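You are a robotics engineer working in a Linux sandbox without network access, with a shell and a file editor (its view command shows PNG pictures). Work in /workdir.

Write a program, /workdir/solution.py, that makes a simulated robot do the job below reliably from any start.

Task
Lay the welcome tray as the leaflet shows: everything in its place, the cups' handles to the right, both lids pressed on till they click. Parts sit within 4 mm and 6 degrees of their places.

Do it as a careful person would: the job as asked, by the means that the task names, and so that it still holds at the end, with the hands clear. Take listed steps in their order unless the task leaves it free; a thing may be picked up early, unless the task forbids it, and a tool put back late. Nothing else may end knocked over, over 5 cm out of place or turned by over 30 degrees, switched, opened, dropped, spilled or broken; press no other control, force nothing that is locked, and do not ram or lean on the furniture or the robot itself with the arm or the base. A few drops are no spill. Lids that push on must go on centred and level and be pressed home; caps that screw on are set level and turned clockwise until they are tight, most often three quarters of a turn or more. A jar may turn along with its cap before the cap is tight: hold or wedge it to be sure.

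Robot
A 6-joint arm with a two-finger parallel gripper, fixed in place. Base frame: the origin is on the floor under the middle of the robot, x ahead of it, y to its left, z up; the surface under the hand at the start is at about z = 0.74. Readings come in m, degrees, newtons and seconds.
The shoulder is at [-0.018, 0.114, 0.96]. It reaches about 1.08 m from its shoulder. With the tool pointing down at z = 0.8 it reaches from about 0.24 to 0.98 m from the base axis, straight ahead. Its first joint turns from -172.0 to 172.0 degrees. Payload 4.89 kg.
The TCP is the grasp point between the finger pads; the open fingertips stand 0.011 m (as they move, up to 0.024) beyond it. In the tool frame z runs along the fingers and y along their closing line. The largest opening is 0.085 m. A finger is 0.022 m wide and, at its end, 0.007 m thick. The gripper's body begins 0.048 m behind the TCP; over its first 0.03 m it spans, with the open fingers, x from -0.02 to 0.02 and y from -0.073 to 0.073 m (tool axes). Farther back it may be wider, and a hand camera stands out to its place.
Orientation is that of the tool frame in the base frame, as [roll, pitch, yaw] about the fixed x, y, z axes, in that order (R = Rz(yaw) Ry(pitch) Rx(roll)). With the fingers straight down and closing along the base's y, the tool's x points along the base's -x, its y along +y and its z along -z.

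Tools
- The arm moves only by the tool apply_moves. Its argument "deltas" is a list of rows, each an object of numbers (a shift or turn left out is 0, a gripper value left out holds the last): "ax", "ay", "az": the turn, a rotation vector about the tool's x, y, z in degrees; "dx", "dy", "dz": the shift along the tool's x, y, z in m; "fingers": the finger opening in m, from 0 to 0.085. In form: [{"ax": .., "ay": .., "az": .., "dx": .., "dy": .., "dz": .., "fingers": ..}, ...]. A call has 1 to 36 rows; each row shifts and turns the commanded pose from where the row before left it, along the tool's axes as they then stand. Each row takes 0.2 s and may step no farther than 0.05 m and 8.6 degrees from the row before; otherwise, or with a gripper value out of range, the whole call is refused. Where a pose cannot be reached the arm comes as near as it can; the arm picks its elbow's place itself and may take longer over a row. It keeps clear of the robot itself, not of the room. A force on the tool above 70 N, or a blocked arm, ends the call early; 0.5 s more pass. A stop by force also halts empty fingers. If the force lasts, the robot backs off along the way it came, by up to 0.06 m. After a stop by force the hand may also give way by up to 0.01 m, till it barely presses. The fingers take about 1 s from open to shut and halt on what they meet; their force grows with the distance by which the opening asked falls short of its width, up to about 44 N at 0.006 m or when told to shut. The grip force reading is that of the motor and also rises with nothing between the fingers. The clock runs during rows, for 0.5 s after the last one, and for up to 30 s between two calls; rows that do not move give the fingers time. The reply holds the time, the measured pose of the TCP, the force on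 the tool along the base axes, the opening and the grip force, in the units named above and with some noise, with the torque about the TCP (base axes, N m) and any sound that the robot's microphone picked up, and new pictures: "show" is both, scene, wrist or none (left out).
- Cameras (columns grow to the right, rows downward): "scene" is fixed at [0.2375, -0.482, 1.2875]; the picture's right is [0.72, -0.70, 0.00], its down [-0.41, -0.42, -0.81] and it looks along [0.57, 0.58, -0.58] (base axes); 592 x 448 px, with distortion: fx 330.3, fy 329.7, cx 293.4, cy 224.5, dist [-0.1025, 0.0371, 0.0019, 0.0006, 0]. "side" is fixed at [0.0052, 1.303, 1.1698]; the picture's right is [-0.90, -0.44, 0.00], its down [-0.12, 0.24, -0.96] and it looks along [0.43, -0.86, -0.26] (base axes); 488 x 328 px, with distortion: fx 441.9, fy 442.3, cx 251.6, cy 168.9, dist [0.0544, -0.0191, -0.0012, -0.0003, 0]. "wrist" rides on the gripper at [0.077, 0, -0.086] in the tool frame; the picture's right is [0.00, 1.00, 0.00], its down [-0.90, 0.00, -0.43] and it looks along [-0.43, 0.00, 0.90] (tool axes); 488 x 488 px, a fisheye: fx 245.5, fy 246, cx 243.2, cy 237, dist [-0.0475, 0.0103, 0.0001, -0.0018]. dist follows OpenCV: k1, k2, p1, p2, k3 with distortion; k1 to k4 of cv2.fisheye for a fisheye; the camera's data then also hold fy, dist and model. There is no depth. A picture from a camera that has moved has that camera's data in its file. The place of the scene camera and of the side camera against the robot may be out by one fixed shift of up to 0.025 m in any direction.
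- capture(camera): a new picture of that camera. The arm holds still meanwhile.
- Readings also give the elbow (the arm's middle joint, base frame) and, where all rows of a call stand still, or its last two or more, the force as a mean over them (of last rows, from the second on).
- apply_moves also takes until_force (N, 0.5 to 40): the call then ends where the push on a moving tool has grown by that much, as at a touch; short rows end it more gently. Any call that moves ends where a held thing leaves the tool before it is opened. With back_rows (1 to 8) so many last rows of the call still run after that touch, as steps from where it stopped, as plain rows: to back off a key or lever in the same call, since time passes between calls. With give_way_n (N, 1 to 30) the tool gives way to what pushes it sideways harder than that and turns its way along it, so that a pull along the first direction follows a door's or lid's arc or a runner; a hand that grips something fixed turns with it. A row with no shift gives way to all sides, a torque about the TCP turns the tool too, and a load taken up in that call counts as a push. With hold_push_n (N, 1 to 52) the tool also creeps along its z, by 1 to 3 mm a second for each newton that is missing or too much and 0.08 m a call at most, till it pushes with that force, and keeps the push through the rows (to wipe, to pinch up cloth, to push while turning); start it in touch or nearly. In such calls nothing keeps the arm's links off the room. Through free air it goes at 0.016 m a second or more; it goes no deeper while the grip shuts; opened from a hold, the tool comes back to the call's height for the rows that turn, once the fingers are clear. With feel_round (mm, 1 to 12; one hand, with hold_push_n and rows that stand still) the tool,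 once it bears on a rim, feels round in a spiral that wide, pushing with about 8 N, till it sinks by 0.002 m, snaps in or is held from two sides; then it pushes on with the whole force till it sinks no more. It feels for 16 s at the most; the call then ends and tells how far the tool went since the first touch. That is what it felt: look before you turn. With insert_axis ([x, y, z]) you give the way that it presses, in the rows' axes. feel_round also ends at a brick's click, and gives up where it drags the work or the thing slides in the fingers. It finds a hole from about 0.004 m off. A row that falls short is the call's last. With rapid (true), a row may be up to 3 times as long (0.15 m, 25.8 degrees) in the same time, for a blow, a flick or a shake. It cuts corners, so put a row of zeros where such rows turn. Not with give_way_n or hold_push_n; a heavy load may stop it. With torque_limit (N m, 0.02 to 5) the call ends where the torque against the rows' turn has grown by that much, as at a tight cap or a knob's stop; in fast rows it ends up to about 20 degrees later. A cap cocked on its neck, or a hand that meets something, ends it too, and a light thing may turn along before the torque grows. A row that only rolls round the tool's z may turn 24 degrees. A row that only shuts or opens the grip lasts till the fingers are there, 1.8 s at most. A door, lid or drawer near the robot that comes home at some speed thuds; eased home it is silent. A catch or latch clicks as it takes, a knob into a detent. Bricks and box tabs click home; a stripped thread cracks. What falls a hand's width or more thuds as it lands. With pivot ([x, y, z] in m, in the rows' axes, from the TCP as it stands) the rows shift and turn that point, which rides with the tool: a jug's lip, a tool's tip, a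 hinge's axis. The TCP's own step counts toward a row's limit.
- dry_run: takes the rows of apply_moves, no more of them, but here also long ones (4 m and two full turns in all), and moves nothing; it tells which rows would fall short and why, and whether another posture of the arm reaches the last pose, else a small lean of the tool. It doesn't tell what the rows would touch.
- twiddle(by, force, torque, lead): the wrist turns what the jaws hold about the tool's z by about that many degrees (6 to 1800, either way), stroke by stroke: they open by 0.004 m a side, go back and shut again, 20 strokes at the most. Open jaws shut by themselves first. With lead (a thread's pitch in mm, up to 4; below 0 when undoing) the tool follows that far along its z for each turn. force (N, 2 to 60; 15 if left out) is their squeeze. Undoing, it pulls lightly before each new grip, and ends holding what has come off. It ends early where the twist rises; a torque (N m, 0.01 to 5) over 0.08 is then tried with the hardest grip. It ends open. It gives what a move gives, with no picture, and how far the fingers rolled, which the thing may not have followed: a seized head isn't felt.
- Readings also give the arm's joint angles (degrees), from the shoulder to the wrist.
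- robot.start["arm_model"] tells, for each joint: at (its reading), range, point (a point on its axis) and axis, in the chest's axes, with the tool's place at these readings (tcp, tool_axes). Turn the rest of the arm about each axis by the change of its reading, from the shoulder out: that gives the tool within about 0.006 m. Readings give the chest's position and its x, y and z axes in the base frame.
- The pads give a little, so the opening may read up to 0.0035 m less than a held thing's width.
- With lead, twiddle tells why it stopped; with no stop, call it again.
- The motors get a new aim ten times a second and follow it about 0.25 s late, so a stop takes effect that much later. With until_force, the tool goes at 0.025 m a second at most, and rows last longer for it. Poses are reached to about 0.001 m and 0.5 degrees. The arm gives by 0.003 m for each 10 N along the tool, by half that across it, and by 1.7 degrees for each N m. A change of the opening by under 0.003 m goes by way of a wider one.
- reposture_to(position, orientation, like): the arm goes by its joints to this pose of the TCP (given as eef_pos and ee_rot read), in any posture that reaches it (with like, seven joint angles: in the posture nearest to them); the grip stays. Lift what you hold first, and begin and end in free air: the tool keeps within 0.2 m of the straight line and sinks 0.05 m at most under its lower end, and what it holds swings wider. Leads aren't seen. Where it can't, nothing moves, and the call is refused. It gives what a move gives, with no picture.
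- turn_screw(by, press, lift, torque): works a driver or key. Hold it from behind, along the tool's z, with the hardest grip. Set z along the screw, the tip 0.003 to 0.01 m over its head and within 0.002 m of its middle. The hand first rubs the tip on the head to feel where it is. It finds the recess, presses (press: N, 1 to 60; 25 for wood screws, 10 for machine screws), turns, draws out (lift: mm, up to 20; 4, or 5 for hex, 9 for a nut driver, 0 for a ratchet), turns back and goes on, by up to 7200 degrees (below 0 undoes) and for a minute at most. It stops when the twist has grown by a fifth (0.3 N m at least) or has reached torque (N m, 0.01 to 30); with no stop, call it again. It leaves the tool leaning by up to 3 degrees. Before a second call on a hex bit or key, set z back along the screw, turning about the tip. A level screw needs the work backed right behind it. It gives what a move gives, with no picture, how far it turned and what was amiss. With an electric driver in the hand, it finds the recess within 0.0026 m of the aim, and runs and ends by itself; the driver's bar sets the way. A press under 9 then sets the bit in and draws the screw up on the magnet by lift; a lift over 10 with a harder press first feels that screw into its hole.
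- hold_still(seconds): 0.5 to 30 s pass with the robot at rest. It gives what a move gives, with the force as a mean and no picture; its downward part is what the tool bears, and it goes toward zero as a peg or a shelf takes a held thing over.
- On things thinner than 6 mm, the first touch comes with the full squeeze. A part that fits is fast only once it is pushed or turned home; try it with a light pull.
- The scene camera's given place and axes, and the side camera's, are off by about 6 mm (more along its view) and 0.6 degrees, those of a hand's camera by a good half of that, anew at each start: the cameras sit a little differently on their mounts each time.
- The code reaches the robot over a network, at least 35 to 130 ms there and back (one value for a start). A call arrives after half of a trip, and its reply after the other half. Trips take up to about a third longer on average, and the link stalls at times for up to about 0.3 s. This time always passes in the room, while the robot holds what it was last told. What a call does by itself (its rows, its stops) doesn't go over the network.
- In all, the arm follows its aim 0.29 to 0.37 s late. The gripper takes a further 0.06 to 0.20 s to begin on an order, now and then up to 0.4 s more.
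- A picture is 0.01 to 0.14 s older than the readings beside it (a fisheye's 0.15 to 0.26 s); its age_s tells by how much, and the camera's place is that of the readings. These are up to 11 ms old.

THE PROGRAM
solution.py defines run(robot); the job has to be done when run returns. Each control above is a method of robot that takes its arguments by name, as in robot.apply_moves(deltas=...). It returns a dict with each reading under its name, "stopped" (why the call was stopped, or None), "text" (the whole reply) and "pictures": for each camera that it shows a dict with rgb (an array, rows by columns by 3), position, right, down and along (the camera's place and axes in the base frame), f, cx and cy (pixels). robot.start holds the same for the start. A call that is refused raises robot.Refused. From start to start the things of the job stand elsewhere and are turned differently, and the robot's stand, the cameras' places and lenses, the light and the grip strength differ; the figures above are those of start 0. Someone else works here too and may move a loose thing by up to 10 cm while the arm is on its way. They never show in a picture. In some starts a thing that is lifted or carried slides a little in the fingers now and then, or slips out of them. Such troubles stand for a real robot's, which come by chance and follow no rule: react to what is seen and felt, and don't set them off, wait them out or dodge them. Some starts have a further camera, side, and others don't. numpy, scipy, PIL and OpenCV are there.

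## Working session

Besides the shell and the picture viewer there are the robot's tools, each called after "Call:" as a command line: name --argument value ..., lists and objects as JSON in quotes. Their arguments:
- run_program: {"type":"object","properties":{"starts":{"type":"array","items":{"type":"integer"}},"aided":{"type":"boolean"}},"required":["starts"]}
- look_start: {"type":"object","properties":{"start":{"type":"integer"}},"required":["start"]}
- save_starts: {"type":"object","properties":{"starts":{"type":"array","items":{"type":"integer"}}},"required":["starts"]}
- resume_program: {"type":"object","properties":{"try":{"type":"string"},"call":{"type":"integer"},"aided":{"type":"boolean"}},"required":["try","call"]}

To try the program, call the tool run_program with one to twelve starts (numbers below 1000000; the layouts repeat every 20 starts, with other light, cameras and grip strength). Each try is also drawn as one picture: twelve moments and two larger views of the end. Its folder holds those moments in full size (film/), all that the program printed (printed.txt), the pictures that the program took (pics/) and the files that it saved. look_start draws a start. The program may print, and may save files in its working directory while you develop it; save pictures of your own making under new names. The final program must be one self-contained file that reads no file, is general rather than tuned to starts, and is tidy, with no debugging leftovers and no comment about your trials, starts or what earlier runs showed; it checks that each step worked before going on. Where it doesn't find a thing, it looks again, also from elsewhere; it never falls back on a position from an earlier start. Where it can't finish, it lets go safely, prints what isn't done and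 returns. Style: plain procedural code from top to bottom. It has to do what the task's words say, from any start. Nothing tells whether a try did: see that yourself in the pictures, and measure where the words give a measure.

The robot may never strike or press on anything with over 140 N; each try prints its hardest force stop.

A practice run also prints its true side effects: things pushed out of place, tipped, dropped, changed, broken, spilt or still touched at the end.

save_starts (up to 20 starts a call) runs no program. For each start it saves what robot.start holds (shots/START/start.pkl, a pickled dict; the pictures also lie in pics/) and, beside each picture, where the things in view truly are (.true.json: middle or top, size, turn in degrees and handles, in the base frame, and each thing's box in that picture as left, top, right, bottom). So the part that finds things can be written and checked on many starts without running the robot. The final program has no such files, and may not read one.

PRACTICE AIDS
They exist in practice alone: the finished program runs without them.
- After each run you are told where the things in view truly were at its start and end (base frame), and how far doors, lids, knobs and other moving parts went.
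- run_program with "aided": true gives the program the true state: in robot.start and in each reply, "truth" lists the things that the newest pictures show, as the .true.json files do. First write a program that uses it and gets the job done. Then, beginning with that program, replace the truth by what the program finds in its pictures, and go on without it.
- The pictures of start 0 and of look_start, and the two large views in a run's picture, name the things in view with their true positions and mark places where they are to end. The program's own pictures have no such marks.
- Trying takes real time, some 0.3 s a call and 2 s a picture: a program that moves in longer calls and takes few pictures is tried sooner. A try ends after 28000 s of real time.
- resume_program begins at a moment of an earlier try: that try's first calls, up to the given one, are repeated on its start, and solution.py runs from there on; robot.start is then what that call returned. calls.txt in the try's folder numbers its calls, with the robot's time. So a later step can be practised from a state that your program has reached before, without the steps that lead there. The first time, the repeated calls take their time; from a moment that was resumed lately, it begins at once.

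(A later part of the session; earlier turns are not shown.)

```bash
cd /workdir && cat src/c_vision.py src/d_find.py
```

```text
# ---------------------------------------------------------------- pictures

# Colours against the table's: middle and spread of log(red / green), log(blue / green), log(brightness).
COLOURS = {
    "mat": [((-0.035, 0.115, -1.2), (0.04, 0.05, 0.35))],
    "walnut": [((0.15, -0.02, -1.1), (0.06, 0.09, 0.4))],
    "wood": [((0.18, -0.24, -0.5), (0.045, 0.07, 0.3))],
    "brown": [((0.19, -0.17, -1.0), (0.05, 0.08, 0.35))],
    "coffee": [((0.2, -0.14, -1.2), (0.07, 0.08, 0.45)), ((0.07, -0.05, -0.8), (0.025, 0.04, 0.35))],
    "red": [((0.85, 0.0, -0.8), (0.25, 0.08, 0.4))],
    "green": [((-0.5, -0.34, -0.75), (0.17, 0.1, 0.4))],
    "yellow": [((0.15, -1.1, -0.45), (0.06, 0.25, 0.4))],
    "white": [((-0.015, 0.06, -0.2), (0.025, 0.04, 0.25)), ((-0.04, 0.16, 0.1), (0.04, 0.05, 0.25))],
    "blue": [((-0.25, 0.44, -0.3), (0.1, 0.12, 0.3))],
    "teal": [((-0.35, 0.07, -0.65), (0.14, 0.06, 0.35))],
    "glaze": [((-0.08, 0.08, -0.6), (0.04, 0.04, 0.4))],
    "steel": [((-0.045, 0.09, -0.3), (0.025, 0.04, 0.35))]}


def project(view, points):
    """Pixels of base frame points in the hand's fisheye picture."""
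    seen = (points - view["eye"]) @ view["axes"].T
    off = np.hypot(seen[..., 0], seen[..., 1]) + 1e-12
    angle = np.arctan2(off, seen[..., 2])
    k, squared = view["dist"], np.minimum(angle, 1.3) ** 2
    scale = angle * (1 + squared * (k[0] + squared * (k[1] + squared * (k[2] + squared * k[3])))) / off
    return seen[..., :2] * scale[..., None] * view["focal"] + view["centre"]


def pixel_slopes(view, points):
    """Pixels of the points, and their change per m along x, y and z."""
    pixels = project(view, points[:, None] + np.vstack([np.zeros(3), 1e-5 * np.eye(3)]))
    return pixels[:, 0], (pixels[:, 1:] - pixels[:, :1]) / 1e-5


def sample(image, pixels, smooth=cv2.INTER_LINEAR):
    """Values of an image at a two-dimensional array of pixels."""
    return cv2.remap(image, pixels.astype(np.float32), None, smooth)


def mount_view(view, mount):
    """Place the view's camera, given the error of its mount (a pose in the camera's own axes)."""
    camera = view["given"] @ mount
    view["eye"], view["axes"] = camera[:3, 3], camera[:3, :3].T


def make_view(picture, opening, mount):
    given = shift(*picture["position"])
    given[:3, :3] = Rotation.from_matrix(np.c_[picture["right"], picture["down"], picture["along"]]).as_matrix()
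    view = dict(given=given, rgb=picture["rgb"].astype(np.float32), dist=picture["dist"], maps={},
                focal=np.array([picture["f"], picture["fy"]]), centre=np.array([picture["cx"], picture["cy"]]))
    mount_view(view, mount)
    height, width = view["rgb"].shape[:2]
    free = np.zeros((height, width), np.uint8)
    cv2.circle(free, (width // 2, height // 2), int(0.47 * min(height, width)), 1, -1)
    tool = given @ inverse(CAMERA)
    for _, pose, half in hand_solids(opening):
        corners = np.stack(np.meshgrid(*[np.linspace(-h - 0.001, h + 0.001, 3) for h in half]), -1).reshape(-1, 3)
        outline = cv2.convexHull(np.round(project(view, apply(tool @ pose, corners))).astype(np.int32))
        cv2.fillConvexPoly(free, outline, 0)
    free[int(0.8 * height):] = 0
    view["free"] = cv2.erode(free, np.ones((3, 3))).astype(np.float32)
    return view


def table_colour(views):
    """The commonest bright colour where the table is."""
    spots = np.stack(np.meshgrid(np.arange(0.45, 0.9, 0.01), np.arange(-0.7, 0.7, 0.01), [TABLE]), -1)[:, :, 0]
    colours = []
    for view in views:
        pixels = project(view, spots)
        colours.append(sample(view["rgb"], pixels)[sample(view["free"], pixels) > 0.99])
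    colours = np.vstack(colours)
    colours = colours[colours[:, 1] > np.median(colours[:, 1])]
    warmth = np.log(colours[:, 1] / (colours[:, 2] + 1))
    return np.median(colours[warmth > np.percentile(warmth, 30)], axis=0)


def develop(view, table):
    """Add the pictures that the searches work on: colour against the table's, and edges."""
    rgb = view["rgb"] / table.astype(np.float32)
    red, green, blue = cv2.split(cv2.GaussianBlur(rgb, (0, 0), 0.6))
    light = (red + green + blue) / 3
    view["tint"] = np.log(np.dstack([(red + 0.03) / (green + 0.03), (blue + 0.03) / (green + 0.03), light + 0.03]))
    view["tones"] = np.dstack([light, 1.5 * (red - green), 1.5 * (green - blue)])
    view["hue"] = 2 * (red * 1.08 - blue * 0.8)
    level = cv2.GaussianBlur(light, (0, 0), 2.0) + 0.15
    dx, dy = (cv2.Sobel(view["tones"], cv2.CV_32F, *order, scale=1 / 8) / level[..., None] for order in ((1, 0), (0, 1)))
    tensor = np.dstack([(dx * dx - dy * dy).sum(2), 2 * (dx * dy).sum(2), (dx * dx + dy * dy).sum(2)])
    tensor = cv2.GaussianBlur(tensor, (0, 0), 0.7)
    view["grain"] = tensor[..., :2] / (tensor[..., 2:] + 0.025 ** 2)
    view["busy"] = np.minimum(1, 4 * cv2.GaussianBlur(np.linalg.norm(view["grain"], axis=2), (0, 0), 6))
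    return view


def colour_map(view, colour):
    """How well each pixel fits the colour, from 0 to 1."""
    if colour not in view["maps"]:
        best = 0
        for middle, spread in COLOURS[colour]:
            best = np.maximum(best, 1 / (1 + (((view["tint"] - np.float32(middle)) / np.float32(spread)) ** 2).sum(2) ** 2 / 25))
        view["maps"][colour] = best
    return view["maps"][colour]


# ---------------------------------------------------------------- fitting a shape to its edges

def outline(thing, eye):
    """The thing's edges that face the eye, in the base frame."""
    local_eye = apply(inverse(thing["pose"]), eye)
    edges = [thing["shape"]["edges"]]
    for a, b, radius in thing["shape"]["rods"]:
        axis = unit(b - a)
        towards = local_eye - a - (local_eye - a) @ axis * axis
        inside = radius / np.linalg.norm(towards)
        for side in (-1, 1) if inside < 0.9 else ():
            out = radius * (inside * unit(towards) + side * np.sqrt(1 - inside ** 2) * np.cross(axis, unit(towards)))
            edges.append(line(a + out, b + out))
    edges = np.vstack(edges)
    edges = moved_edges(thing["pose"], edges[((local_eye - edges[:, :3]) * edges[:, 8:]).sum(1) >= 0])
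    return edges[~hidden(solids_of([thing], "hides"), edges[:, :3], eye)]


def in_sight(view, points, others):
    if not len(points):
        return np.zeros(0, bool)
    return (sample(view["free"], project(view, points)[None])[0] > 0.99) & ~hidden(others, points, view["eye"], 0.0005)


def blockers(thing, things, view):
    """The solids of other things that may stand between the thing and the eye."""
    a, ray = thing["pose"][:3, 3], view["eye"] - thing["pose"][:3, 3]
    width = np.linalg.norm(thing["shape"]["hull"], axis=1).max()
    near = []
    for solid in solids_of([other for other in things if other is not thing]):
        middle = solid[1][:3, 3] - a
        if np.linalg.norm(middle - np.clip(middle @ ray / (ray @ ray), 0, 1) * ray) < width + np.linalg.norm(solid[2]):
            near.append(solid)
    return near


def edges_in_view(thing, view, others, most=1000):
    """Points, marks, pixels, pixel slopes and picture normals of the edges that show."""
    edges = outline(thing, view["eye"])
    edges = edges[in_sight(view, edges[:, :3], others)]
    edges = edges[::len(edges) // most + 1]
    pixels, slopes = pixel_slopes(view, edges[:, :3])
    along = unit(np.einsum("ni,nij->nj", edges[:, 3:6], slopes))
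    return edges, pixels, slopes, np.c_[along[:, 1], -along[:, 0]]


def edge_misses(thing, view, others, reach):
    """For each edge point: its place, its pixels across the edge per m, the miss in pixels, a weight."""
    edges, pixels, slopes, normals = edges_in_view(thing, view, others)
    if not len(edges):
        return np.zeros((0, 3)), np.zeros((0, 3)), np.zeros(0), np.zeros(0)
    steps = np.arange(-reach - 2, reach + 2.01, 0.25)
    strip = pixels[:, None] + steps[:, None] * normals[:, None]
    along = np.c_[-normals[:, 1], normals[:, 0]][:, None]
    tones, hue = (sum(sample(view[key], strip + k * along, cv2.INTER_CUBIC) for k in (-1, 0, 1)) / 3 for key in ("tones", "hue"))
    rise = np.where(edges[:, 7:8] > 0, np.abs(hue[:, 4:] - hue[:, :-4]), np.linalg.norm(tones[:, 4:] - tones[:, :-4], axis=2))
    steps = steps[2:-2]
    strength = rise / (tones[..., 0].mean(1, keepdims=True) + 0.15)
    is_peak = np.zeros(rise.shape, bool)
    is_peak[:, 2:-2] = (rise[:, 2:-2] >= rise[:, 1:-3]) & (rise[:, 2:-2] > rise[:, 3:-1])
    merit = is_peak * strength / (strength + 0.08) * np.exp(-0.5 * (steps / reach) ** 2)
    rows, best = np.arange(len(edges)), np.clip(merit.argmax(1), 2, len(steps) - 3)
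    before, peak, after = (rise[rows, best + k] for k in (-2, 0, 2))
    miss = steps[best] + np.clip(0.25 * (after - before) / np.maximum(2 * peak - before - after, 1e-6), -0.4, 0.4)
    clear = (merit.max(1) > 0) * strength[rows, best] ** 2 / (strength[rows, best] ** 2 + 0.04 ** 2)
    return edges[:, :3], np.einsum("nij,nj->ni", slopes, normals), miss, clear * edges[:, 6]


def twist_rows(points, slopes, pivot):
    """How the misses change with a twist of the points in the pivot's frame."""
    return np.c_[slopes @ pivot[:3, :3], np.cross(points - pivot[:3, 3], slopes) @ pivot[:3, :3]]


def robust_step(rows, misses, weights, spread, so_far, tolerance):
    """The least squares step that heeds misses within the tolerance and the expected spread."""
    step = np.zeros(rows.shape[1])
    for _ in range(6):
        heed = weights / (1 + ((misses - rows @ step) / tolerance) ** 2)
        step = np.linalg.solve((rows.T * heed) @ rows + np.diag(spread ** -2.0), (rows.T * heed) @ misses - so_far / spread ** 2)
    return step


def spread_of(x=0.0, y=0.0, z=0.0, about_x=0.0, about_y=0.0, about_z=0.0):
    return np.maximum(np.r_[x, y, z, np.radians([about_x, about_y, about_z])], 1e-7)


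def fit(thing, views, things, spread, pivot=None, reaches=(4, 3, 2, 1.5)):
    """Move the thing onto its edges in the views, within the spread about the pivot."""
    pivot = shift(*thing["pose"][:3, 3]) if pivot is None else pivot
    start, twist = thing["pose"], np.zeros(6)
    others = [blockers(thing, things, view) for view in views]
    for reach in reaches:
        found = [edge_misses(thing, view, near, reach) for view, near in zip(views, others)]
        points, slopes, misses, weights = (np.concatenate(column) for column in zip(*found))
        twist += robust_step(twist_rows(points, slopes, pivot), misses, weights, spread, twist, reach / 3)
        thing["pose"] = pivot @ from_twist(twist) @ inverse(pivot) @ start


def fit_on_table(thing, views, things, **options):
    fit(thing, views, things, spread_of(0.02, 0.02, about_z=10 if thing["shape"]["period"] or lying(thing) else 0), **options)


def lying(thing):
    return abs(thing["pose"][2, 2]) < 0.8


def fit_mount(things, views, mount, reaches):
    """Find the error of the camera's mount together with the things' places on the table."""
    spread = np.r_[spread_of(0.01, 0.01, 0.01, 1, 1, 1), np.tile(spread_of(0.02, 0.02, about_z=5), len(things))]
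    for reach in reaches:
        pivots, found = [shift(*thing["pose"][:3, 3]) for thing in things], []
        for view in views:
            for index, (thing, pivot) in enumerate(zip(things, pivots), 1):
                points, slopes, misses, weights = edge_misses(thing, view, blockers(thing, things, view), reach)
                rows = np.zeros((len(points), len(spread)))
                rows[:, :6] = -twist_rows(points, slopes, view["given"] @ mount)
                rows[:, 6 * index:6 * index + 6] = twist_rows(points, slopes, pivot)
                found.append((rows, misses, weights))
        rows, misses, weights = (np.concatenate(column) for column in zip(*found))
        so_far = np.r_[to_twist(mount), np.zeros(6 * len(things))]
        steps = robust_step(rows, misses, weights, spread, so_far, reach / 3).reshape(-1, 6)
        mount = mount @ from_twist(steps[0])
        for thing, pivot, step in zip(things, pivots, steps[1:]):
            thing["pose"] = pivot @ from_twist(step) @ inverse(pivot) @ thing["pose"]
        for view in views:
            mount_view(view, mount)
    return mount


# ---------------------------------------------------------------- finding things

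CERTAIN, LIKELY = 0.66, 0.53


def middle_of(thing):
    return apply(thing["pose"], thing["shape"]["mark"][1])


def best_views(views, point, count):
    """The views that show the point largest."""
    shown = [view for view in views if in_sight(view, point[None], [])[0]]
    return sorted(shown, key=lambda view: np.linalg.norm(view["eye"] - point))[:count]


def likeness(thing, views, things, shifts=np.zeros((1, 3)), most=500):
    """How well the views show the thing's edges and colours, from 0 to 1, for each shift of it."""
    edge_sum, edge_count, skin_sum, skin_count = 0.0, 3.0, {}, {}
    for view in views:
        others = blockers(thing, things, view)
        edges, pixels, slopes, normals = edges_in_view(thing, view, others, most)
        if len(edges):
            grain = sample(view["grain"], pixels + np.tensordot(shifts, slopes, (1, 1))).reshape(len(shifts), -1)
            doubled = np.c_[normals[:, 0] ** 2 - normals[:, 1] ** 2, 2 * normals[:, 0] * normals[:, 1]]
            edge_sum, edge_count = edge_sum + grain @ (doubled * edges[:, 6:7]).ravel(), edge_count + edges[:, 6].sum()
        for colour, points in thing["shape"]["skin"].items():
            points = apply(thing["pose"], points)
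            points = points[in_sight(view, points, others) & ~hidden(solids_of([thing], "hides"), points, view["eye"])]
            if len(points):
                pixels, slopes = pixel_slopes(view, points[::2 * len(points) // most + 1])
                fits = sample(colour_map(view, colour), pixels + np.tensordot(shifts, slopes, (1, 1)))
                skin_sum[colour] = skin_sum.get(colour, 0) + fits.sum(1)
                skin_count[colour] = skin_count.get(colour, 0.5) + len(pixels)
    skins = [skin_sum[colour] / skin_count[colour] for colour in skin_sum] or [np.zeros(len(shifts))]
    return np.sqrt(np.maximum(edge_sum / edge_count + 0.05, 0) / 1.05 * np.prod(skins, axis=0) ** (1 / len(skins)))


def likely_spots(colour, height, size, views, things, middle, span):
    """Where, at that height, the colour and edges come together and no other thing is known; the best first."""
    steps = np.arange(-span, span, 0.004)
    spots = np.stack(np.meshgrid(middle[0] + steps, middle[1] + steps, [height]), -1)[:, :, 0]
    total, weight = 0.0, 0.5
    for view in views:
        pixels = project(view, spots)
        seen = sample(view["free"], pixels) * (0.4 / np.linalg.norm(spots - view["eye"], axis=2)) ** 4
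        total, weight = total + seen * sample(colour_map(view, colour) * view["busy"], pixels), weight + seen
    likely = cv2.GaussianBlur(total / weight, (0, 0), size / 0.004)
    peaks = (likely == cv2.dilate(likely, np.ones((5, 5)))) & (likely > 0.04)
    spots = spots[peaks][np.argsort(-likely[peaks])]
    return spots[distance_to(solids_of(things), spots) > 0.002]


def sweep(kind, rest, spot, views, things):
    """The thing, resting in that way, turned and shifted to where it best explains the views round the spot."""
    shape = SHAPES[kind]
    mark = apply(rest, shape["mark"][1]) * [1, 1, 0]
    size = np.linalg.norm((apply(rest, shape["hull"]) - mark)[:, :2], axis=1).max()
    step, span = np.clip(size / 30, 0.002, 0.005), np.clip(2 * shape["mark"][2], 0.02, 0.07)
    shifts = np.stack(np.meshgrid(*[np.arange(-span, span + step / 2, step)] * 2, [0]), -1).reshape(-1, 3)
    period = shape["period"] if rest[2, 2] > 0.8 else 360
    best = -1, None
    for yaw in np.arange(0, max(period, 1), np.clip(np.degrees(0.006 / size), 4, 12)):
        thing = new_thing(kind, shift(*spot[:2]) @ turn(Z, yaw) @ shift(*-mark) @ rest)
        scores = likeness(thing, views, things, shifts, most=70)
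        if scores.max() > best[0]:
            best = scores.max(), shift(*shifts[scores.argmax()]) @ thing["pose"]
    return new_thing(kind, best[1])


def overlaps(thing, things):
    """Whether the thing takes up room that another one has."""
    return np.mean(distance_to(solids_of(things), apply(thing["pose"], thing["shape"]["hull"])) < -0.002) > 0.04


def search(kind, rests, views, things, middle, span):
    """The thing of that kind that the views show best within the span round the middle, besides the known things."""
    colour, mark, size = SHAPES[kind]["mark"]
    best = dict(likeness=0.0)
    for rest in rests:
        tries = 8 if SHAPES[kind]["period"] or rest[2, 2] < 0.8 else 60
        for spot in likely_spots(colour, apply(rest, mark)[2], size, views, things, middle, span)[:tries]:
            near = best_views(views, spot, 3)
            if not near:
                continue
            thing = sweep(kind, rest, spot, near, things)
            fit_on_table(thing, near, things)
            thing["likeness"] = likeness(thing, near, things)[0]
            if thing["likeness"] > best["likeness"] and not overlaps(thing, things):
                best = thing
            if best["likeness"] > CERTAIN:
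                return best
    return best
```

```bash
cd /workdir && cat src/e_arm.py src/f_survey.py src/g_handle.py src/h_run.py
```

```text
# ---------------------------------------------------------------- the arm

SHOULDER = np.array([0.06, 0.0, 0.96])
WIDE = 0.085


class Setback(Exception):
    """A step did not go as it should."""


def raised(pose, height):
    return shift(z=height) @ pose


def wrist_of(position, axis):
    """The wrist's centre, and the sideways and inward directions of the arm there."""
    centre = position - 0.242 * axis
    out = centre - SHOULDER
    swing = np.arctan2(out[1], out[0]) - np.arcsin(min(1.0, 0.1333 / np.hypot(out[0], out[1])))
    side = np.array([-np.sin(swing), np.cos(swing), 0.0])
    return centre, side, unit(np.cross(side, axis))


def roll_of(pose):
    """The angle of the last joint."""
    inward = wrist_of(pose[:3, 3], pose[:3, 2])[2]
    return np.degrees(np.arctan2(-inward @ pose[:3, 1], inward @ pose[:3, 0]))


def reachable(pose, slack=0.0):
    centre, side, inward = wrist_of(pose[:3, 3], pose[:3, 2])
    stretch = np.linalg.norm(centre + 0.0997 * inward - 0.1333 * side - SHOULDER)
    return (0.16 - slack < stretch < 0.797 + slack and np.hypot(*(centre - SHOULDER)[:2]) > 0.21 - slack
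            and abs(roll_of(pose)) < 160 + 1000 * slack)


def pose_between(a, b, share):
    """A pose on the straight way from a to b, on which the last joint keeps within its range."""
    position, axis = a[:3, 3] + share * (b - a)[:3, 3], unit(a[:3, 2] + share * (b - a)[:3, 2])
    inward = wrist_of(position, axis)[2]
    pose = shift(*position)
    pose[:3, :3] = np.c_[inward, np.cross(axis, inward), axis]
    return pose @ turn(Z, (1 - share) * roll_of(a) + share * roll_of(b))


def poses_along(stops, pace):
    """Poses through the stops, at most the pace apart and turned by at most 8 degrees from one to the next."""
    poses = [stops[0]]
    for a, b in zip(stops, stops[1:]):
        count, excess = 0, 2.0
        while excess > 1:
            count = max(count + 1, int(count * excess))
            leg = [a] + [pose_between(a, b, (k + 1) / count) for k in range(count)]
            steps = np.array([to_twist(inverse(p) @ q) for p, q in zip(leg, leg[1:])])
            excess = max(np.linalg.norm(steps[:, :3], axis=1).max() / pace, np.linalg.norm(steps[:, 3:], axis=1).max() / 0.14)
        poses += leg[1:]
    return poses


def take_reading(job, reply):
    job["reading"] = reply
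    job["tool"] = shift(*reply["eef_pos"])
    job["tool"][:3, :3] = Rotation.from_euler("xyz", reply["ee_rot"], degrees=True).as_matrix()
    if job["held"]:
        job["held"]["pose"] = job["tool"] @ job["in hand"]


def send(job, rows, **options):
    """Run the rows; True if they ran to their end."""
    for first in range(0, len(rows), 36):
        take_reading(job, job["robot"].apply_moves(deltas=rows[first:first + 36], **options))
        if job["reading"]["stopped"]:
            return False
    return True


def move(job, stops, pace=0.04, **options):
    """Take the tool through the stops; True if nothing stopped it."""
    poses = poses_along([job["tool"]] + stops, pace)
    steps = [to_twist(inverse(a) @ b) for a, b in zip(poses, poses[1:])]
    rows = [dict(zip(("dx", "dy", "dz", "ax", "ay", "az"), np.r_[step[:3], np.degrees(step[3:])].tolist())) for step in steps]
    return send(job, rows, **options)


def set_fingers(job, opening):
    send(job, [{"fingers": float(np.clip(opening, 0, WIDE))}, {"dz": 0.0}])


def look(job):
    """A picture from the hand at rest."""
    send(job, [{"dz": 0.0}] * 2, show="wrist")
    view = make_view(job["reading"]["pictures"]["wrist"], job["reading"]["opening"], job["mount"])
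    return view if job["table"] is None else develop(view, job["table"])


# ---------------------------------------------------------------- keeping clear

def obstacles(job, but=()):
    """The solids of the table, of the wall behind the leaflet and of the things."""
    things = [thing for thing in job["things"] if not any(thing is other for other in but)]
    walls = [box(thing["pose"][0, 3] + 0.68, 0, 0, 2, 0.5, 2) for thing in things if thing["kind"] == "leaflet"]
    return solids_of(things) + walls + [box(0, 0, 0, TABLE, 2, 2)]


def clearance(poses, balls, solids):
    """The smallest gap between the solids and the wrist or the balls, which ride with the tool, at the poses."""
    centres, radii = [], []
    for pose in poses:
        centre, side, inward = wrist_of(pose[:3, 3], pose[:3, 2])
        centres += [apply(pose, balls[:, :3]), centre + 0.0997 * inward - np.outer([0, 0.07, 0.14], side)]
        radii += [balls[:, 3], np.full(3, 0.06)]
    centres, radii = np.vstack(centres), np.concatenate(radii)
    low, high = (centres - radii[:, None]).min(0), (centres + radii[:, None]).max(0)
    near = [solid for solid in solids
            if np.linalg.norm(solid[1][:3, 3] - np.clip(solid[1][:3, 3], low, high)) < np.linalg.norm(solid[2]) + 0.03]
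    return (distance_to(near, centres) - radii).min()


def travel(job, goal):
    """Go up, across and down to the goal by the lowest way that keeps clear of everything."""
    start, held = job["tool"], job["held"]
    balls = hand_balls(job["reading"]["opening"])
    if held:
        hull = apply(job["in hand"], held["shape"]["hull"])
        balls = np.vstack([balls, np.c_[hull, np.zeros(len(hull))]])
    solids = obstacles(job, [held])
    lowest = max(min(start[2, 3], goal[2, 3]), 0 if held else TABLE + 0.12)
    ways = [(rise + 0.3 * inward, rise, inward) for rise in np.arange(0, 0.32, 0.015) for inward in (0, 0.1, 0.2, 0.3)]
    for _, rise, inward in sorted(ways):
        ends = [raised(pose, max(0, lowest + rise - pose[2, 3])) for pose in (start, goal)]
        detour = [shift(-inward) @ pose_between(*ends, 0.5)] if inward else []
        across = poses_along(ends[:1] + detour + ends[1:], 0.02)
        if all(reachable(pose, 0.008) for pose in across) and clearance(across, balls, solids) > 0.012:
            for stops in (ends[:1], detour + ends[1:], [goal]):
                if np.abs(stops[-1] - job["tool"]).max() > 0.004 and not move(job, stops, 0.025 if held else 0.04):
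                    raise Setback(job["reading"]["stopped"])
            if np.linalg.norm((job["tool"] - goal)[:3, 3]) > 0.006:
                raise Setback("the arm fell short")
            return
    raise Setback("no clear way")


def look_at(job, spot, height, yaw=0.0):
    """A picture of the spot on the table from that height, as steeply as the arm's reach and the room allow."""
    for lean in range(0, 50, 8):
        for facing in (yaw, heading(np.array(spot[:2]) - SHOULDER[:2])):
            eye = shift(*spot[:2], TABLE + height) @ turn(Z, facing) @ shift(-height * np.tan(np.radians(5 + lean)))
            pose = eye @ DOWN @ turn(Y, -lean) @ shift(*-CAMERA[:3, 3])
            if reachable(pose) and clearance([pose], hand_balls(WIDE), obstacles(job)) > 0.02:
                travel(job, pose)
                return [look(job)]
    return []


# ---------------------------------------------------------------- taking stock

ON_TABLE = [shift(z=TABLE)]
STOCK = (["red pack", "green pack", "yellow pack", "cup", "cup", "coffee canister", "sugar canister"] + 4 * ["milk"]
         + ["rack", "lid", "lid", "divider stand", "spoon stand"])


def find_tray(job):
    """Look along the table till the tray shows; gives the pictures taken."""
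    views = []
    for row in ([(0.5, 0.4), (0.5, 0.0), (0.5, -0.4)], [(0.55, -0.75), (0.55, -0.2), (0.55, 0.2), (0.55, 0.75)]):
        for spot in row if job["tool"][1, 3] > 0 else row[::-1]:
            views += look_at(job, spot, 0.39)
        job["table"] = table_colour(views)
        views = [develop(view, job["table"]) for view in views]
        tray = search("tray", ON_TABLE, views, [], (0.6, 0.0), 0.8)
        if tray["likeness"] > 0.45:
            job["things"].append(tray)
            job["tray"] = tray
            return views
    raise Setback("the tray was not found")


def take_stock(job):
    """Find the tray, the camera's true mount and all the things."""
    views = find_tray(job)
    middle, things = job["tray"]["pose"][:2, 3].copy(), job["things"]
    for offset, height, yaw in (((0, 0.1), 0.3, -90), ((-0.04, 0), 0.22, 0), ((0, -0.1), 0.3, 90), ((0.05, 0), 0.39, 0)):
        views += look_at(job, middle + offset, height, yaw)
    job["mount"] = fit_mount(things, views, job["mount"], (7, 5, 3, 2, 1.5))
    leaflet = search("leaflet", ON_TABLE, views, things, middle + (0.33, 0), 0.25)
    if leaflet["likeness"] > 0.4:
        things.append(leaflet)
    missing = list(STOCK)
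    for tour in ([(-0.08, -0.4), (0.18, -0.4), (0.18, 0.42), (-0.08, 0.42)],
                 [(-0.15, 0.55), (0.05, 0.3), (0.3, 0.5), (-0.15, 0), (0.3, -0.5), (0.05, -0.3), (-0.15, -0.55)]):
        for offset in tour if missing else []:
            views += look_at(job, middle + offset, 0.33 if leaflet["likeness"] > 0.4 else 0.39)
        for kind in list(missing):
            thing = search(kind, ON_TABLE, views, things, middle, 0.7)
            if thing["likeness"] > LIKELY:
                things.append(thing)
                missing.remove(kind)
    job["mount"] = fit_mount(things, views, job["mount"], (3, 2, 1.5))
    for stand in list(things):
        things += [new_thing(stand["kind"].split()[0], stand["pose"] @ slot) for slot in stand["shape"].get("slots", [])]


# ---------------------------------------------------------------- choosing a grasp

def twins(thing, pose):
    """The poses that are as good as the given one, as the thing looks the same in them."""
    return [pose @ turn(Z, angle) for angle in range(0, 360, thing["shape"]["period"] or 15)]


def grasp_room(tool, width, opening, solids, own):
    """The room that the hand has on its way down to the tool pose and while it shuts; -1 if out of reach."""
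    if not all(reachable(raised(tool, height)) for height in (0, 0.1)):
        return -1.0
    way_down = [raised(tool, height) for height in (0, 0.012, 0.03, 0.06, 0.1)]
    return min(clearance(way_down, hand_balls(opening), solids + own), clearance([tool], hand_balls(width), solids))


def plan_grasp(job, thing, goals):
    """The best hold that suits both where the thing is and one of the goals."""
    solids, own = obstacles(job, [thing]), solids_of([thing])
    best = dict(cost=np.inf)
    for lean in sorted(range(-40, 41, 8), key=abs):
        for rank, (point, bite, width, spins) in enumerate(thing["shape"]["holds"]):
            base_cost = abs(lean) / 8 + 0.3 * rank
            if base_cost >= best["cost"]:
                continue
            at_goal = {}
            for spin in spins:
                grasp = shift(*point) @ turn(Z, spin) @ DOWN @ turn(Y, lean) @ shift(z=bite - fingertip(width))
                tool = thing["pose"] @ grasp
                room, opening = max((grasp_room(tool, width, width + gap, solids, own), width + gap) for gap in (0.009, 0.016))
                for goal in goals if room > 0.001 else []:
                    key = tuple(np.round((goal @ grasp).ravel(), 4))
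                    if key not in at_goal:
                        at_goal[key] = grasp_room(goal @ grasp, width, width + 0.008, solids, [])
                    rolls = np.array([roll_of(tool), roll_of(goal @ grasp)]) / 180
                    cost = base_cost + rolls @ rolls + sum(max(0, 0.005 - gap) / 0.002 for gap in (room, at_goal[key]))
                    if at_goal[key] > 0.001 and cost < best["cost"]:
                        best = dict(cost=cost, grasp=grasp, goal=goal, width=width, opening=opening)
    return best if "grasp" in best else None


# ---------------------------------------------------------------- picking and placing

def fit_in_hand(job, view):
    """Find how the held thing sits between the pads; gives its likeness."""
    thing, things = job["held"], job["things"]
    pads = job["tool"] @ shift(z=fingertip(job["reading"]["opening"]) - 0.01)
    fit(thing, [view], things, spread_of(0.003, 0.0005, 0.003, 1, 6, 2), pads, (8, 6, 4, 3, 2))
    job["in hand"] = inverse(job["tool"]) @ thing["pose"]
    return likeness(thing, [view], things)[0]


def locate(job, thing, view):
    """Fit the thing to the view; True if it is there."""
    before = thing["pose"]
    fit_on_table(thing, [view], job["things"], reaches=(8, 6, 4, 3, 2))
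    thing["likeness"] = likeness(thing, [view], job["things"])[0]
    if thing["likeness"] < LIKELY:
        thing["pose"] = before
    return thing["likeness"] >= LIKELY


def find_again(job, thing):
    others = [other for other in job["things"] if other is not thing]
    spot, views = thing["pose"][:2, 3], []
    for offset in ((0, 0), (-0.08, 0.08), (0.08, -0.08)):
        views += look_at(job, spot + offset, 0.28)
        found = search(thing["kind"], [shift(z=thing["pose"][2, 3]), *ON_TABLE], views, others, spot, 0.2)
        if found["likeness"] > LIKELY:
            thing["pose"] = found["pose"]
            return
    raise Setback("it was not found")


def pick(job, thing, goals):
    """Take the thing so that it can go to one of the goals; gives the plan."""
    plan = plan_grasp(job, thing, goals)
    if plan is None:
        raise Setback("no room to take hold of it")
    tool = thing["pose"] @ plan["grasp"]
    travel(job, raised(tool, max(0.06, TABLE + 0.125 - tool[2, 3])))
    set_fingers(job, plan["opening"])
    if not locate(job, thing, look(job)):
        find_again(job, thing)
        raise Setback("it has been moved")
    tool = thing["pose"] @ plan["grasp"]
    if not all(move(job, [raised(tool, height)], 0.01, until_force=5) for height in (0.045, 0.006, 0)):
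        raise Setback("the hand touched something")
    set_fingers(job, plan["width"] - (0.004 if thing["kind"] == "milk" or "pack" in thing["kind"] else 0.008))
    if not -0.0045 < job["reading"]["opening"] - plan["width"] < 0.003:
        raise Setback("the fingers missed it")
    view = look(job)
    locate(job, thing, view)
    job["held"], job["in hand"] = thing, inverse(job["tool"]) @ thing["pose"]
    fit_in_hand(job, view)
    return plan


def let_go(job):
    job["held"] = None
    set_fingers(job, job["reading"]["opening"] + 0.01)
    move(job, [raised(job["tool"], max(0.0, TABLE + 0.14 - job["tool"][2, 3]))], 0.02)


def place(job, plan, base, depth):
    """Carry the held thing over its goal on the base, and lower it by the depth of the fit."""
    thing, on_base = job["held"], inverse(base["pose"]) @ plan["goal"]
    travel(job, raised(plan["goal"] @ inverse(job["in hand"]), depth + 0.016))
    view = look(job)
    fit_in_hand(job, view)
    fit(base, [view], job["things"], spread_of(0.002, 0.002, about_z=0.5), reaches=(6, 4, 3, 2))
    seat = base["pose"] @ on_base @ inverse(job["in hand"])
    for height in (0.01, 0.006, 0.003):
        move(job, [raised(seat, depth + height)], 0.004)
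    move(job, [raised(seat, -0.004)], 0.004, until_force=5)
    if job["tool"][2, 3] - seat[2, 3] > 0.004 or thing["kind"] == "lid":
        send(job, [{"dz": 0.0}] * 30, hold_push_n=30 if thing["kind"] == "lid" else 8, feel_round=3,
             insert_axis=(-job["tool"][2, :3]).tolist())
    thing["pose"] = base["pose"] @ on_base
    let_go(job)
    locate(job, thing, look(job))


# ---------------------------------------------------------------- the job

# The leaflet's steps: the part, the thing that it goes on, its place there, and how deep it sinks in.
STEPS = ([("rack", "tray", shift(*RACK_WELL, FLOOR), 0.009)]
         + [("divider", "rack", shift(x, 0, 0.004), 0.032) for x in (-0.025, 0.025)]
         + [(colour + " pack", "rack", shift(x, 0, 0.004), 0.054)
            for colour, x in (("red", -0.05), ("green", 0), ("yellow", 0.05))]
         + [(kind + " canister", "tray", shift(*well, FLOOR), 0.009) for kind, well in zip(("coffee", "sugar"), CANISTER_WELLS)]
         + [("lid", kind + " canister", shift(z=0.052), 0.008) for kind in ("coffee", "sugar")]
         + [("milk", "tray", shift(*well, FLOOR), 0.009) for well in MILK_WELLS]
         + [("cup", "tray", shift(*well, FLOOR), 0.009) for well in CUP_WELLS]
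         + [("spoon", "tray", shift(*rest, 0.0215), 0.005) for rest in SPOON_RESTS])


def do_step(job, kind, base_kind, place_on_base, depth):
    base = next(thing for thing in job["things"] if thing["kind"] == base_kind)
    thing = next(thing for thing in job["things"] if thing["kind"] == kind and not thing.get("placed"))
    plan = pick(job, thing, twins(thing, base["pose"] @ place_on_base))
    place(job, plan, base, depth)
    thing["placed"] = True
    goal = base["pose"] @ place_on_base
    thing["pose"] = min(twins(thing, thing["pose"]), key=lambda pose: np.abs(pose - goal).sum())


def run(robot):
    job = dict(robot=robot, things=[], held=None, mount=np.eye(4), table=None)
    take_reading(job, robot.start)
    take_stock(job)
    for step in STEPS:
        for attempt in range(3):
            try:
                do_step(job, *step)
                break
            except Setback as setback:
                print(step[0], setback)
                if job["held"]:
                    return
                let_go(job)
        else:
            return
```

```bash
cd /workdir && cat dbg.py show.py; cat t_det.py t_plan.py
```

```text
# ================================================================ development only
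import pickle as _pk, time as _tm
_N = dict(look=0, call=0)
def _mm(v): return np.round(np.asarray(v) * 1000, 1).tolist()
def _tw(a, b):
    t = to_twist(inverse(a) @ b); return '%s %s' % (_mm(t[:3]), np.round(np.degrees(t[3:]), 1).tolist())
def _wrap(name, after, before=lambda *a, **k: None):
    f = globals()[name]
    def g(*a, **k):
        b = before(*a, **k); t0 = _tm.process_time(); r = f(*a, **k); _N['dt'] = _tm.process_time() - t0; after(r, b, *a, **k); return r
    globals()[name] = g
def _send(r, b, job, rows, **o):
    _N['call'] += (len(rows) + 35) // 36; x = job['reading']
    snd = [l for l in x['text'].split('\n') if any(w in l.lower() for w in ('sound', 'click', 'thud', 'heard', 'felt', 'feel'))]
    if (x['stopped'] or snd or 'hold_push_n' in o or 'fingers' in rows[0] and x['grasp_force'] > 3):
        print('    #%d t%.0f' % (_N['call'], x['clock']), {k: v for k, v in o.items() if k != 'insert_axis'}, rows[0] if 'fingers' in rows[0] else '', x['eef_pos'], 'F', x['wrist_force'], 'op', x['opening'], x['grasp_force'], '|', (x['stopped'] or '')[:150], snd)
    if 'hold_push_n' in o and _N.get('full', 0) < 0: _N['full'] = _N.get('full', 0) + 1; print(x['text'])
_wrap('send', _send)
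def _look(v, b, job):
    _N['look'] += 1
    _pk.dump(dict(pic=job['reading']['pictures']['wrist'], opening=job['reading']['opening'], mount=job['mount'], table=job['table'], tool=job['tool'], call=_N['call'],
                  things=[(t['kind'], t['pose']) for t in job['things']], held=[i for i, t in enumerate(job['things']) if t is job['held']]), open('L%03d.pkl' % _N['look'], 'wb'))
_wrap('look', _look)
_wrap('take_stock', lambda r, b, job: print('stock #%d' % _N['call'], ' '.join('%s%.0f' % (t['kind'][:2], 100 * t.get('likeness', 0)) for t in job['things']), _tw(np.eye(4), job['mount'])))
_wrap('locate', lambda r, b, job, t, v, *a, **k: print('  L%d locate' % _N['look'], t['kind'], '%.2f' % t['likeness'], _tw(b, t['pose'])), lambda job, t, v, *a, **k: t['pose'])
_wrap('fit_in_hand', lambda r, b, job, v, *a: print('  L%d in hand %.2f' % (_N['look'], r), _tw(b, job['held']['pose'])), lambda job, v, *a: job['held']['pose'])
def _plan(r, b, job, t, goals, *a):
    if r: print('  plan cost %.1f lean %.0f rolls %.0f %.0f at' % (r['cost'], angle_between((t['pose'] @ r['grasp'])[:3, 2], -Z), roll_of(t['pose'] @ r['grasp']), roll_of(r['goal'] @ r['grasp'])), _mm(r['grasp'][:3, 3]), 'open %.3f' % r['opening'], '%.1fs' % _N['dt'])
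_wrap('plan_grasp', _plan)
_wrap('do_step', lambda *a, **k: None, lambda job, *a: print('STEP', a[0] if isinstance(a[0], (str, int)) else a[0][0], '#%d t%.0f' % (_N['call'], job['reading']['clock'])))
_wrap('let_go', lambda *a, **k: None, lambda job, *a: job['held'] and print('  release: foot', _mm(apply(inverse(job['tray']['pose']), (job['tool'] @ job['in hand'])[:3, 3])), 'F', job['reading']['wrist_force']))
import dev as s, numpy as np, pickle, cv2, sys
from mont import grid
from t_cal import draw
def getL(run,n):
    import glob
    d=pickle.load(open(glob.glob(f'runs/{run}*')[0]+'/L%03d.pkl'%n,'rb')); v=s.make_view(d['pic'],d['opening'],d['mount'])
    if d['table'] is not None: s.develop(v,d['table'])
    T=[s.new_thing(k,P) for k,P in d['things']]
    return v,T,d
def crop(v,T,c,half=80,scale=3):
    im=draw(v,T,scale); p=(s.project(v,np.array(c))*scale).astype(int); h=half*scale
    im=cv2.copyMakeBorder(im,h,h,h,h,cv2.BORDER_CONSTANT); p=np.clip(p,0,488*scale); return im[p[1]:p[1]+2*h,p[0]:p[0]+2*h].copy()
if __name__=='__main__':
    ims=[]
    for a in sys.argv[2:]:
        v,T,d=getL(sys.argv[1],int(a.rstrip('zr')))
        im=crop(v,T,s.apply(d['tool'],[0,0,.04])) if 'z' in a else draw(v,[] if 'r' in a else T,1)[:400].copy()
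        cv2.putText(im,a,(5,15),0,.5,(0,0,255)); ims.append(im)
    grid(ims,3)
from t_cal import *
import sys
W=pickle.load(open('fitted.pkl','rb')); M=pickle.load(open('mounts.pkl','rb'))
for i in eval(sys.argv[1]):
    V,tab=load(i); vs=[V[n] for n in NAMES[:6]]; t0=time.time(); R=[s.shift(z=s.TABLE)]
    tray=s.search('tray',R,[V[n] for n in ('s0','s5','s4')],[],(0.6,0),0.7)
    m=s.fit_mount([tray],[V[n] for n in ('s5','c0','c1','c2','s2','s0','s4')],np.eye(4),(7,5,3,2,1.5))
    for v in V.values(): s.mount_view(v,m)
    T=[tray]; out=['%.2f'%tray['likeness'],str((s.to_twist(s.inverse(M[i])@m)[:3]*1000).round(1))]
    for k in ['leaflet','red pack','green pack','yellow pack','cup','cup','coffee canister','sugar canister']+['milk']*4+['rack','lid','lid','divider stand','spoon stand']:
        t=s.search(k,R,vs,T,*((tray['pose'][:3,3]+[.33,0,0],.25) if k=='leaflet' else (tray['pose'][:3,3],.65)))
        tag=''
        if 'pose' in t:
            T.append(t)
            if 'slots' in t['shape']: k=k.split()[0]; P0=t['pose']@t['shape']['slots'][0]
            else: P0=t['pose']
            d=[(np.linalg.norm((P-P0)[:2,3]),P) for kk,P in W[i] if kk==k]
            if d:
                d,P=min(d,key=lambda a:a[0]); per=t['shape']['period']; a=s.heading(P0[:,0])-s.heading(P[:,0])
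                tag='' if k=='milk' and d>.05 else '' if d<0.003 and (not per or abs((a+per/2)%per-per/2)<4) else '!%.0f/%.0f'%(d*1000,s.wrap(a))
        out.append('%s%.2f%s'%(k[:2],t['likeness'],tag))
    t1=time.time(); m2=s.fit_mount([t for t in T if t['likeness']>.6],[V[n] for n in NAMES[:9]],m,(3,2,1.5)); d=s.to_twist(s.inverse(m)@m2); out+=[str((d[:3]*1000).round(1)),str(np.degrees(d[3:]).round(2)),'%.0fs'%(time.time()-t1)]
    pickle.dump(m2,open(f'v/m{i}.pkl','wb'))
    print(i,' '.join(out),'%.0fs'%(time.time()-t0),flush=True)
    pickle.dump([(t['kind'],t['pose']) for t in T],open(f'v/det{i}.pkl','wb'))
import dev as s, numpy as np, pickle, time, sys
for i in eval(sys.argv[1]):
    T=[s.new_thing(k,P) for k,P in pickle.load(open(f'v/det{i}.pkl','rb'))]
    for st in list(T): T+=[s.new_thing(st['kind'].split()[0],st['pose']@x) for x in st['shape'].get('slots',[])]
    job=dict(things=T); out=[]; t0=time.time()
    for kind,bk,pl,d,*_ in s.STEPS:
        base=next(t for t in T if t['kind']==bk); t=next(t for t in T if t['kind']==kind and not t.get('placed'))
        p=s.plan_grasp(job,t,s.twins(t,base['pose']@pl))
        out.append(kind[:2]+('NONE' if p is None else '%.1f'%p['cost']+('/%.0f'%l if (l:=s.angle_between(p['grasp'][:3,2],-s.Z))>1 else '')))
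        t['placed']=True; t['pose']=base['pose']@pl
    print(i,' '.join(out),'%.0fs'%(time.time()-t0),flush=True)
```

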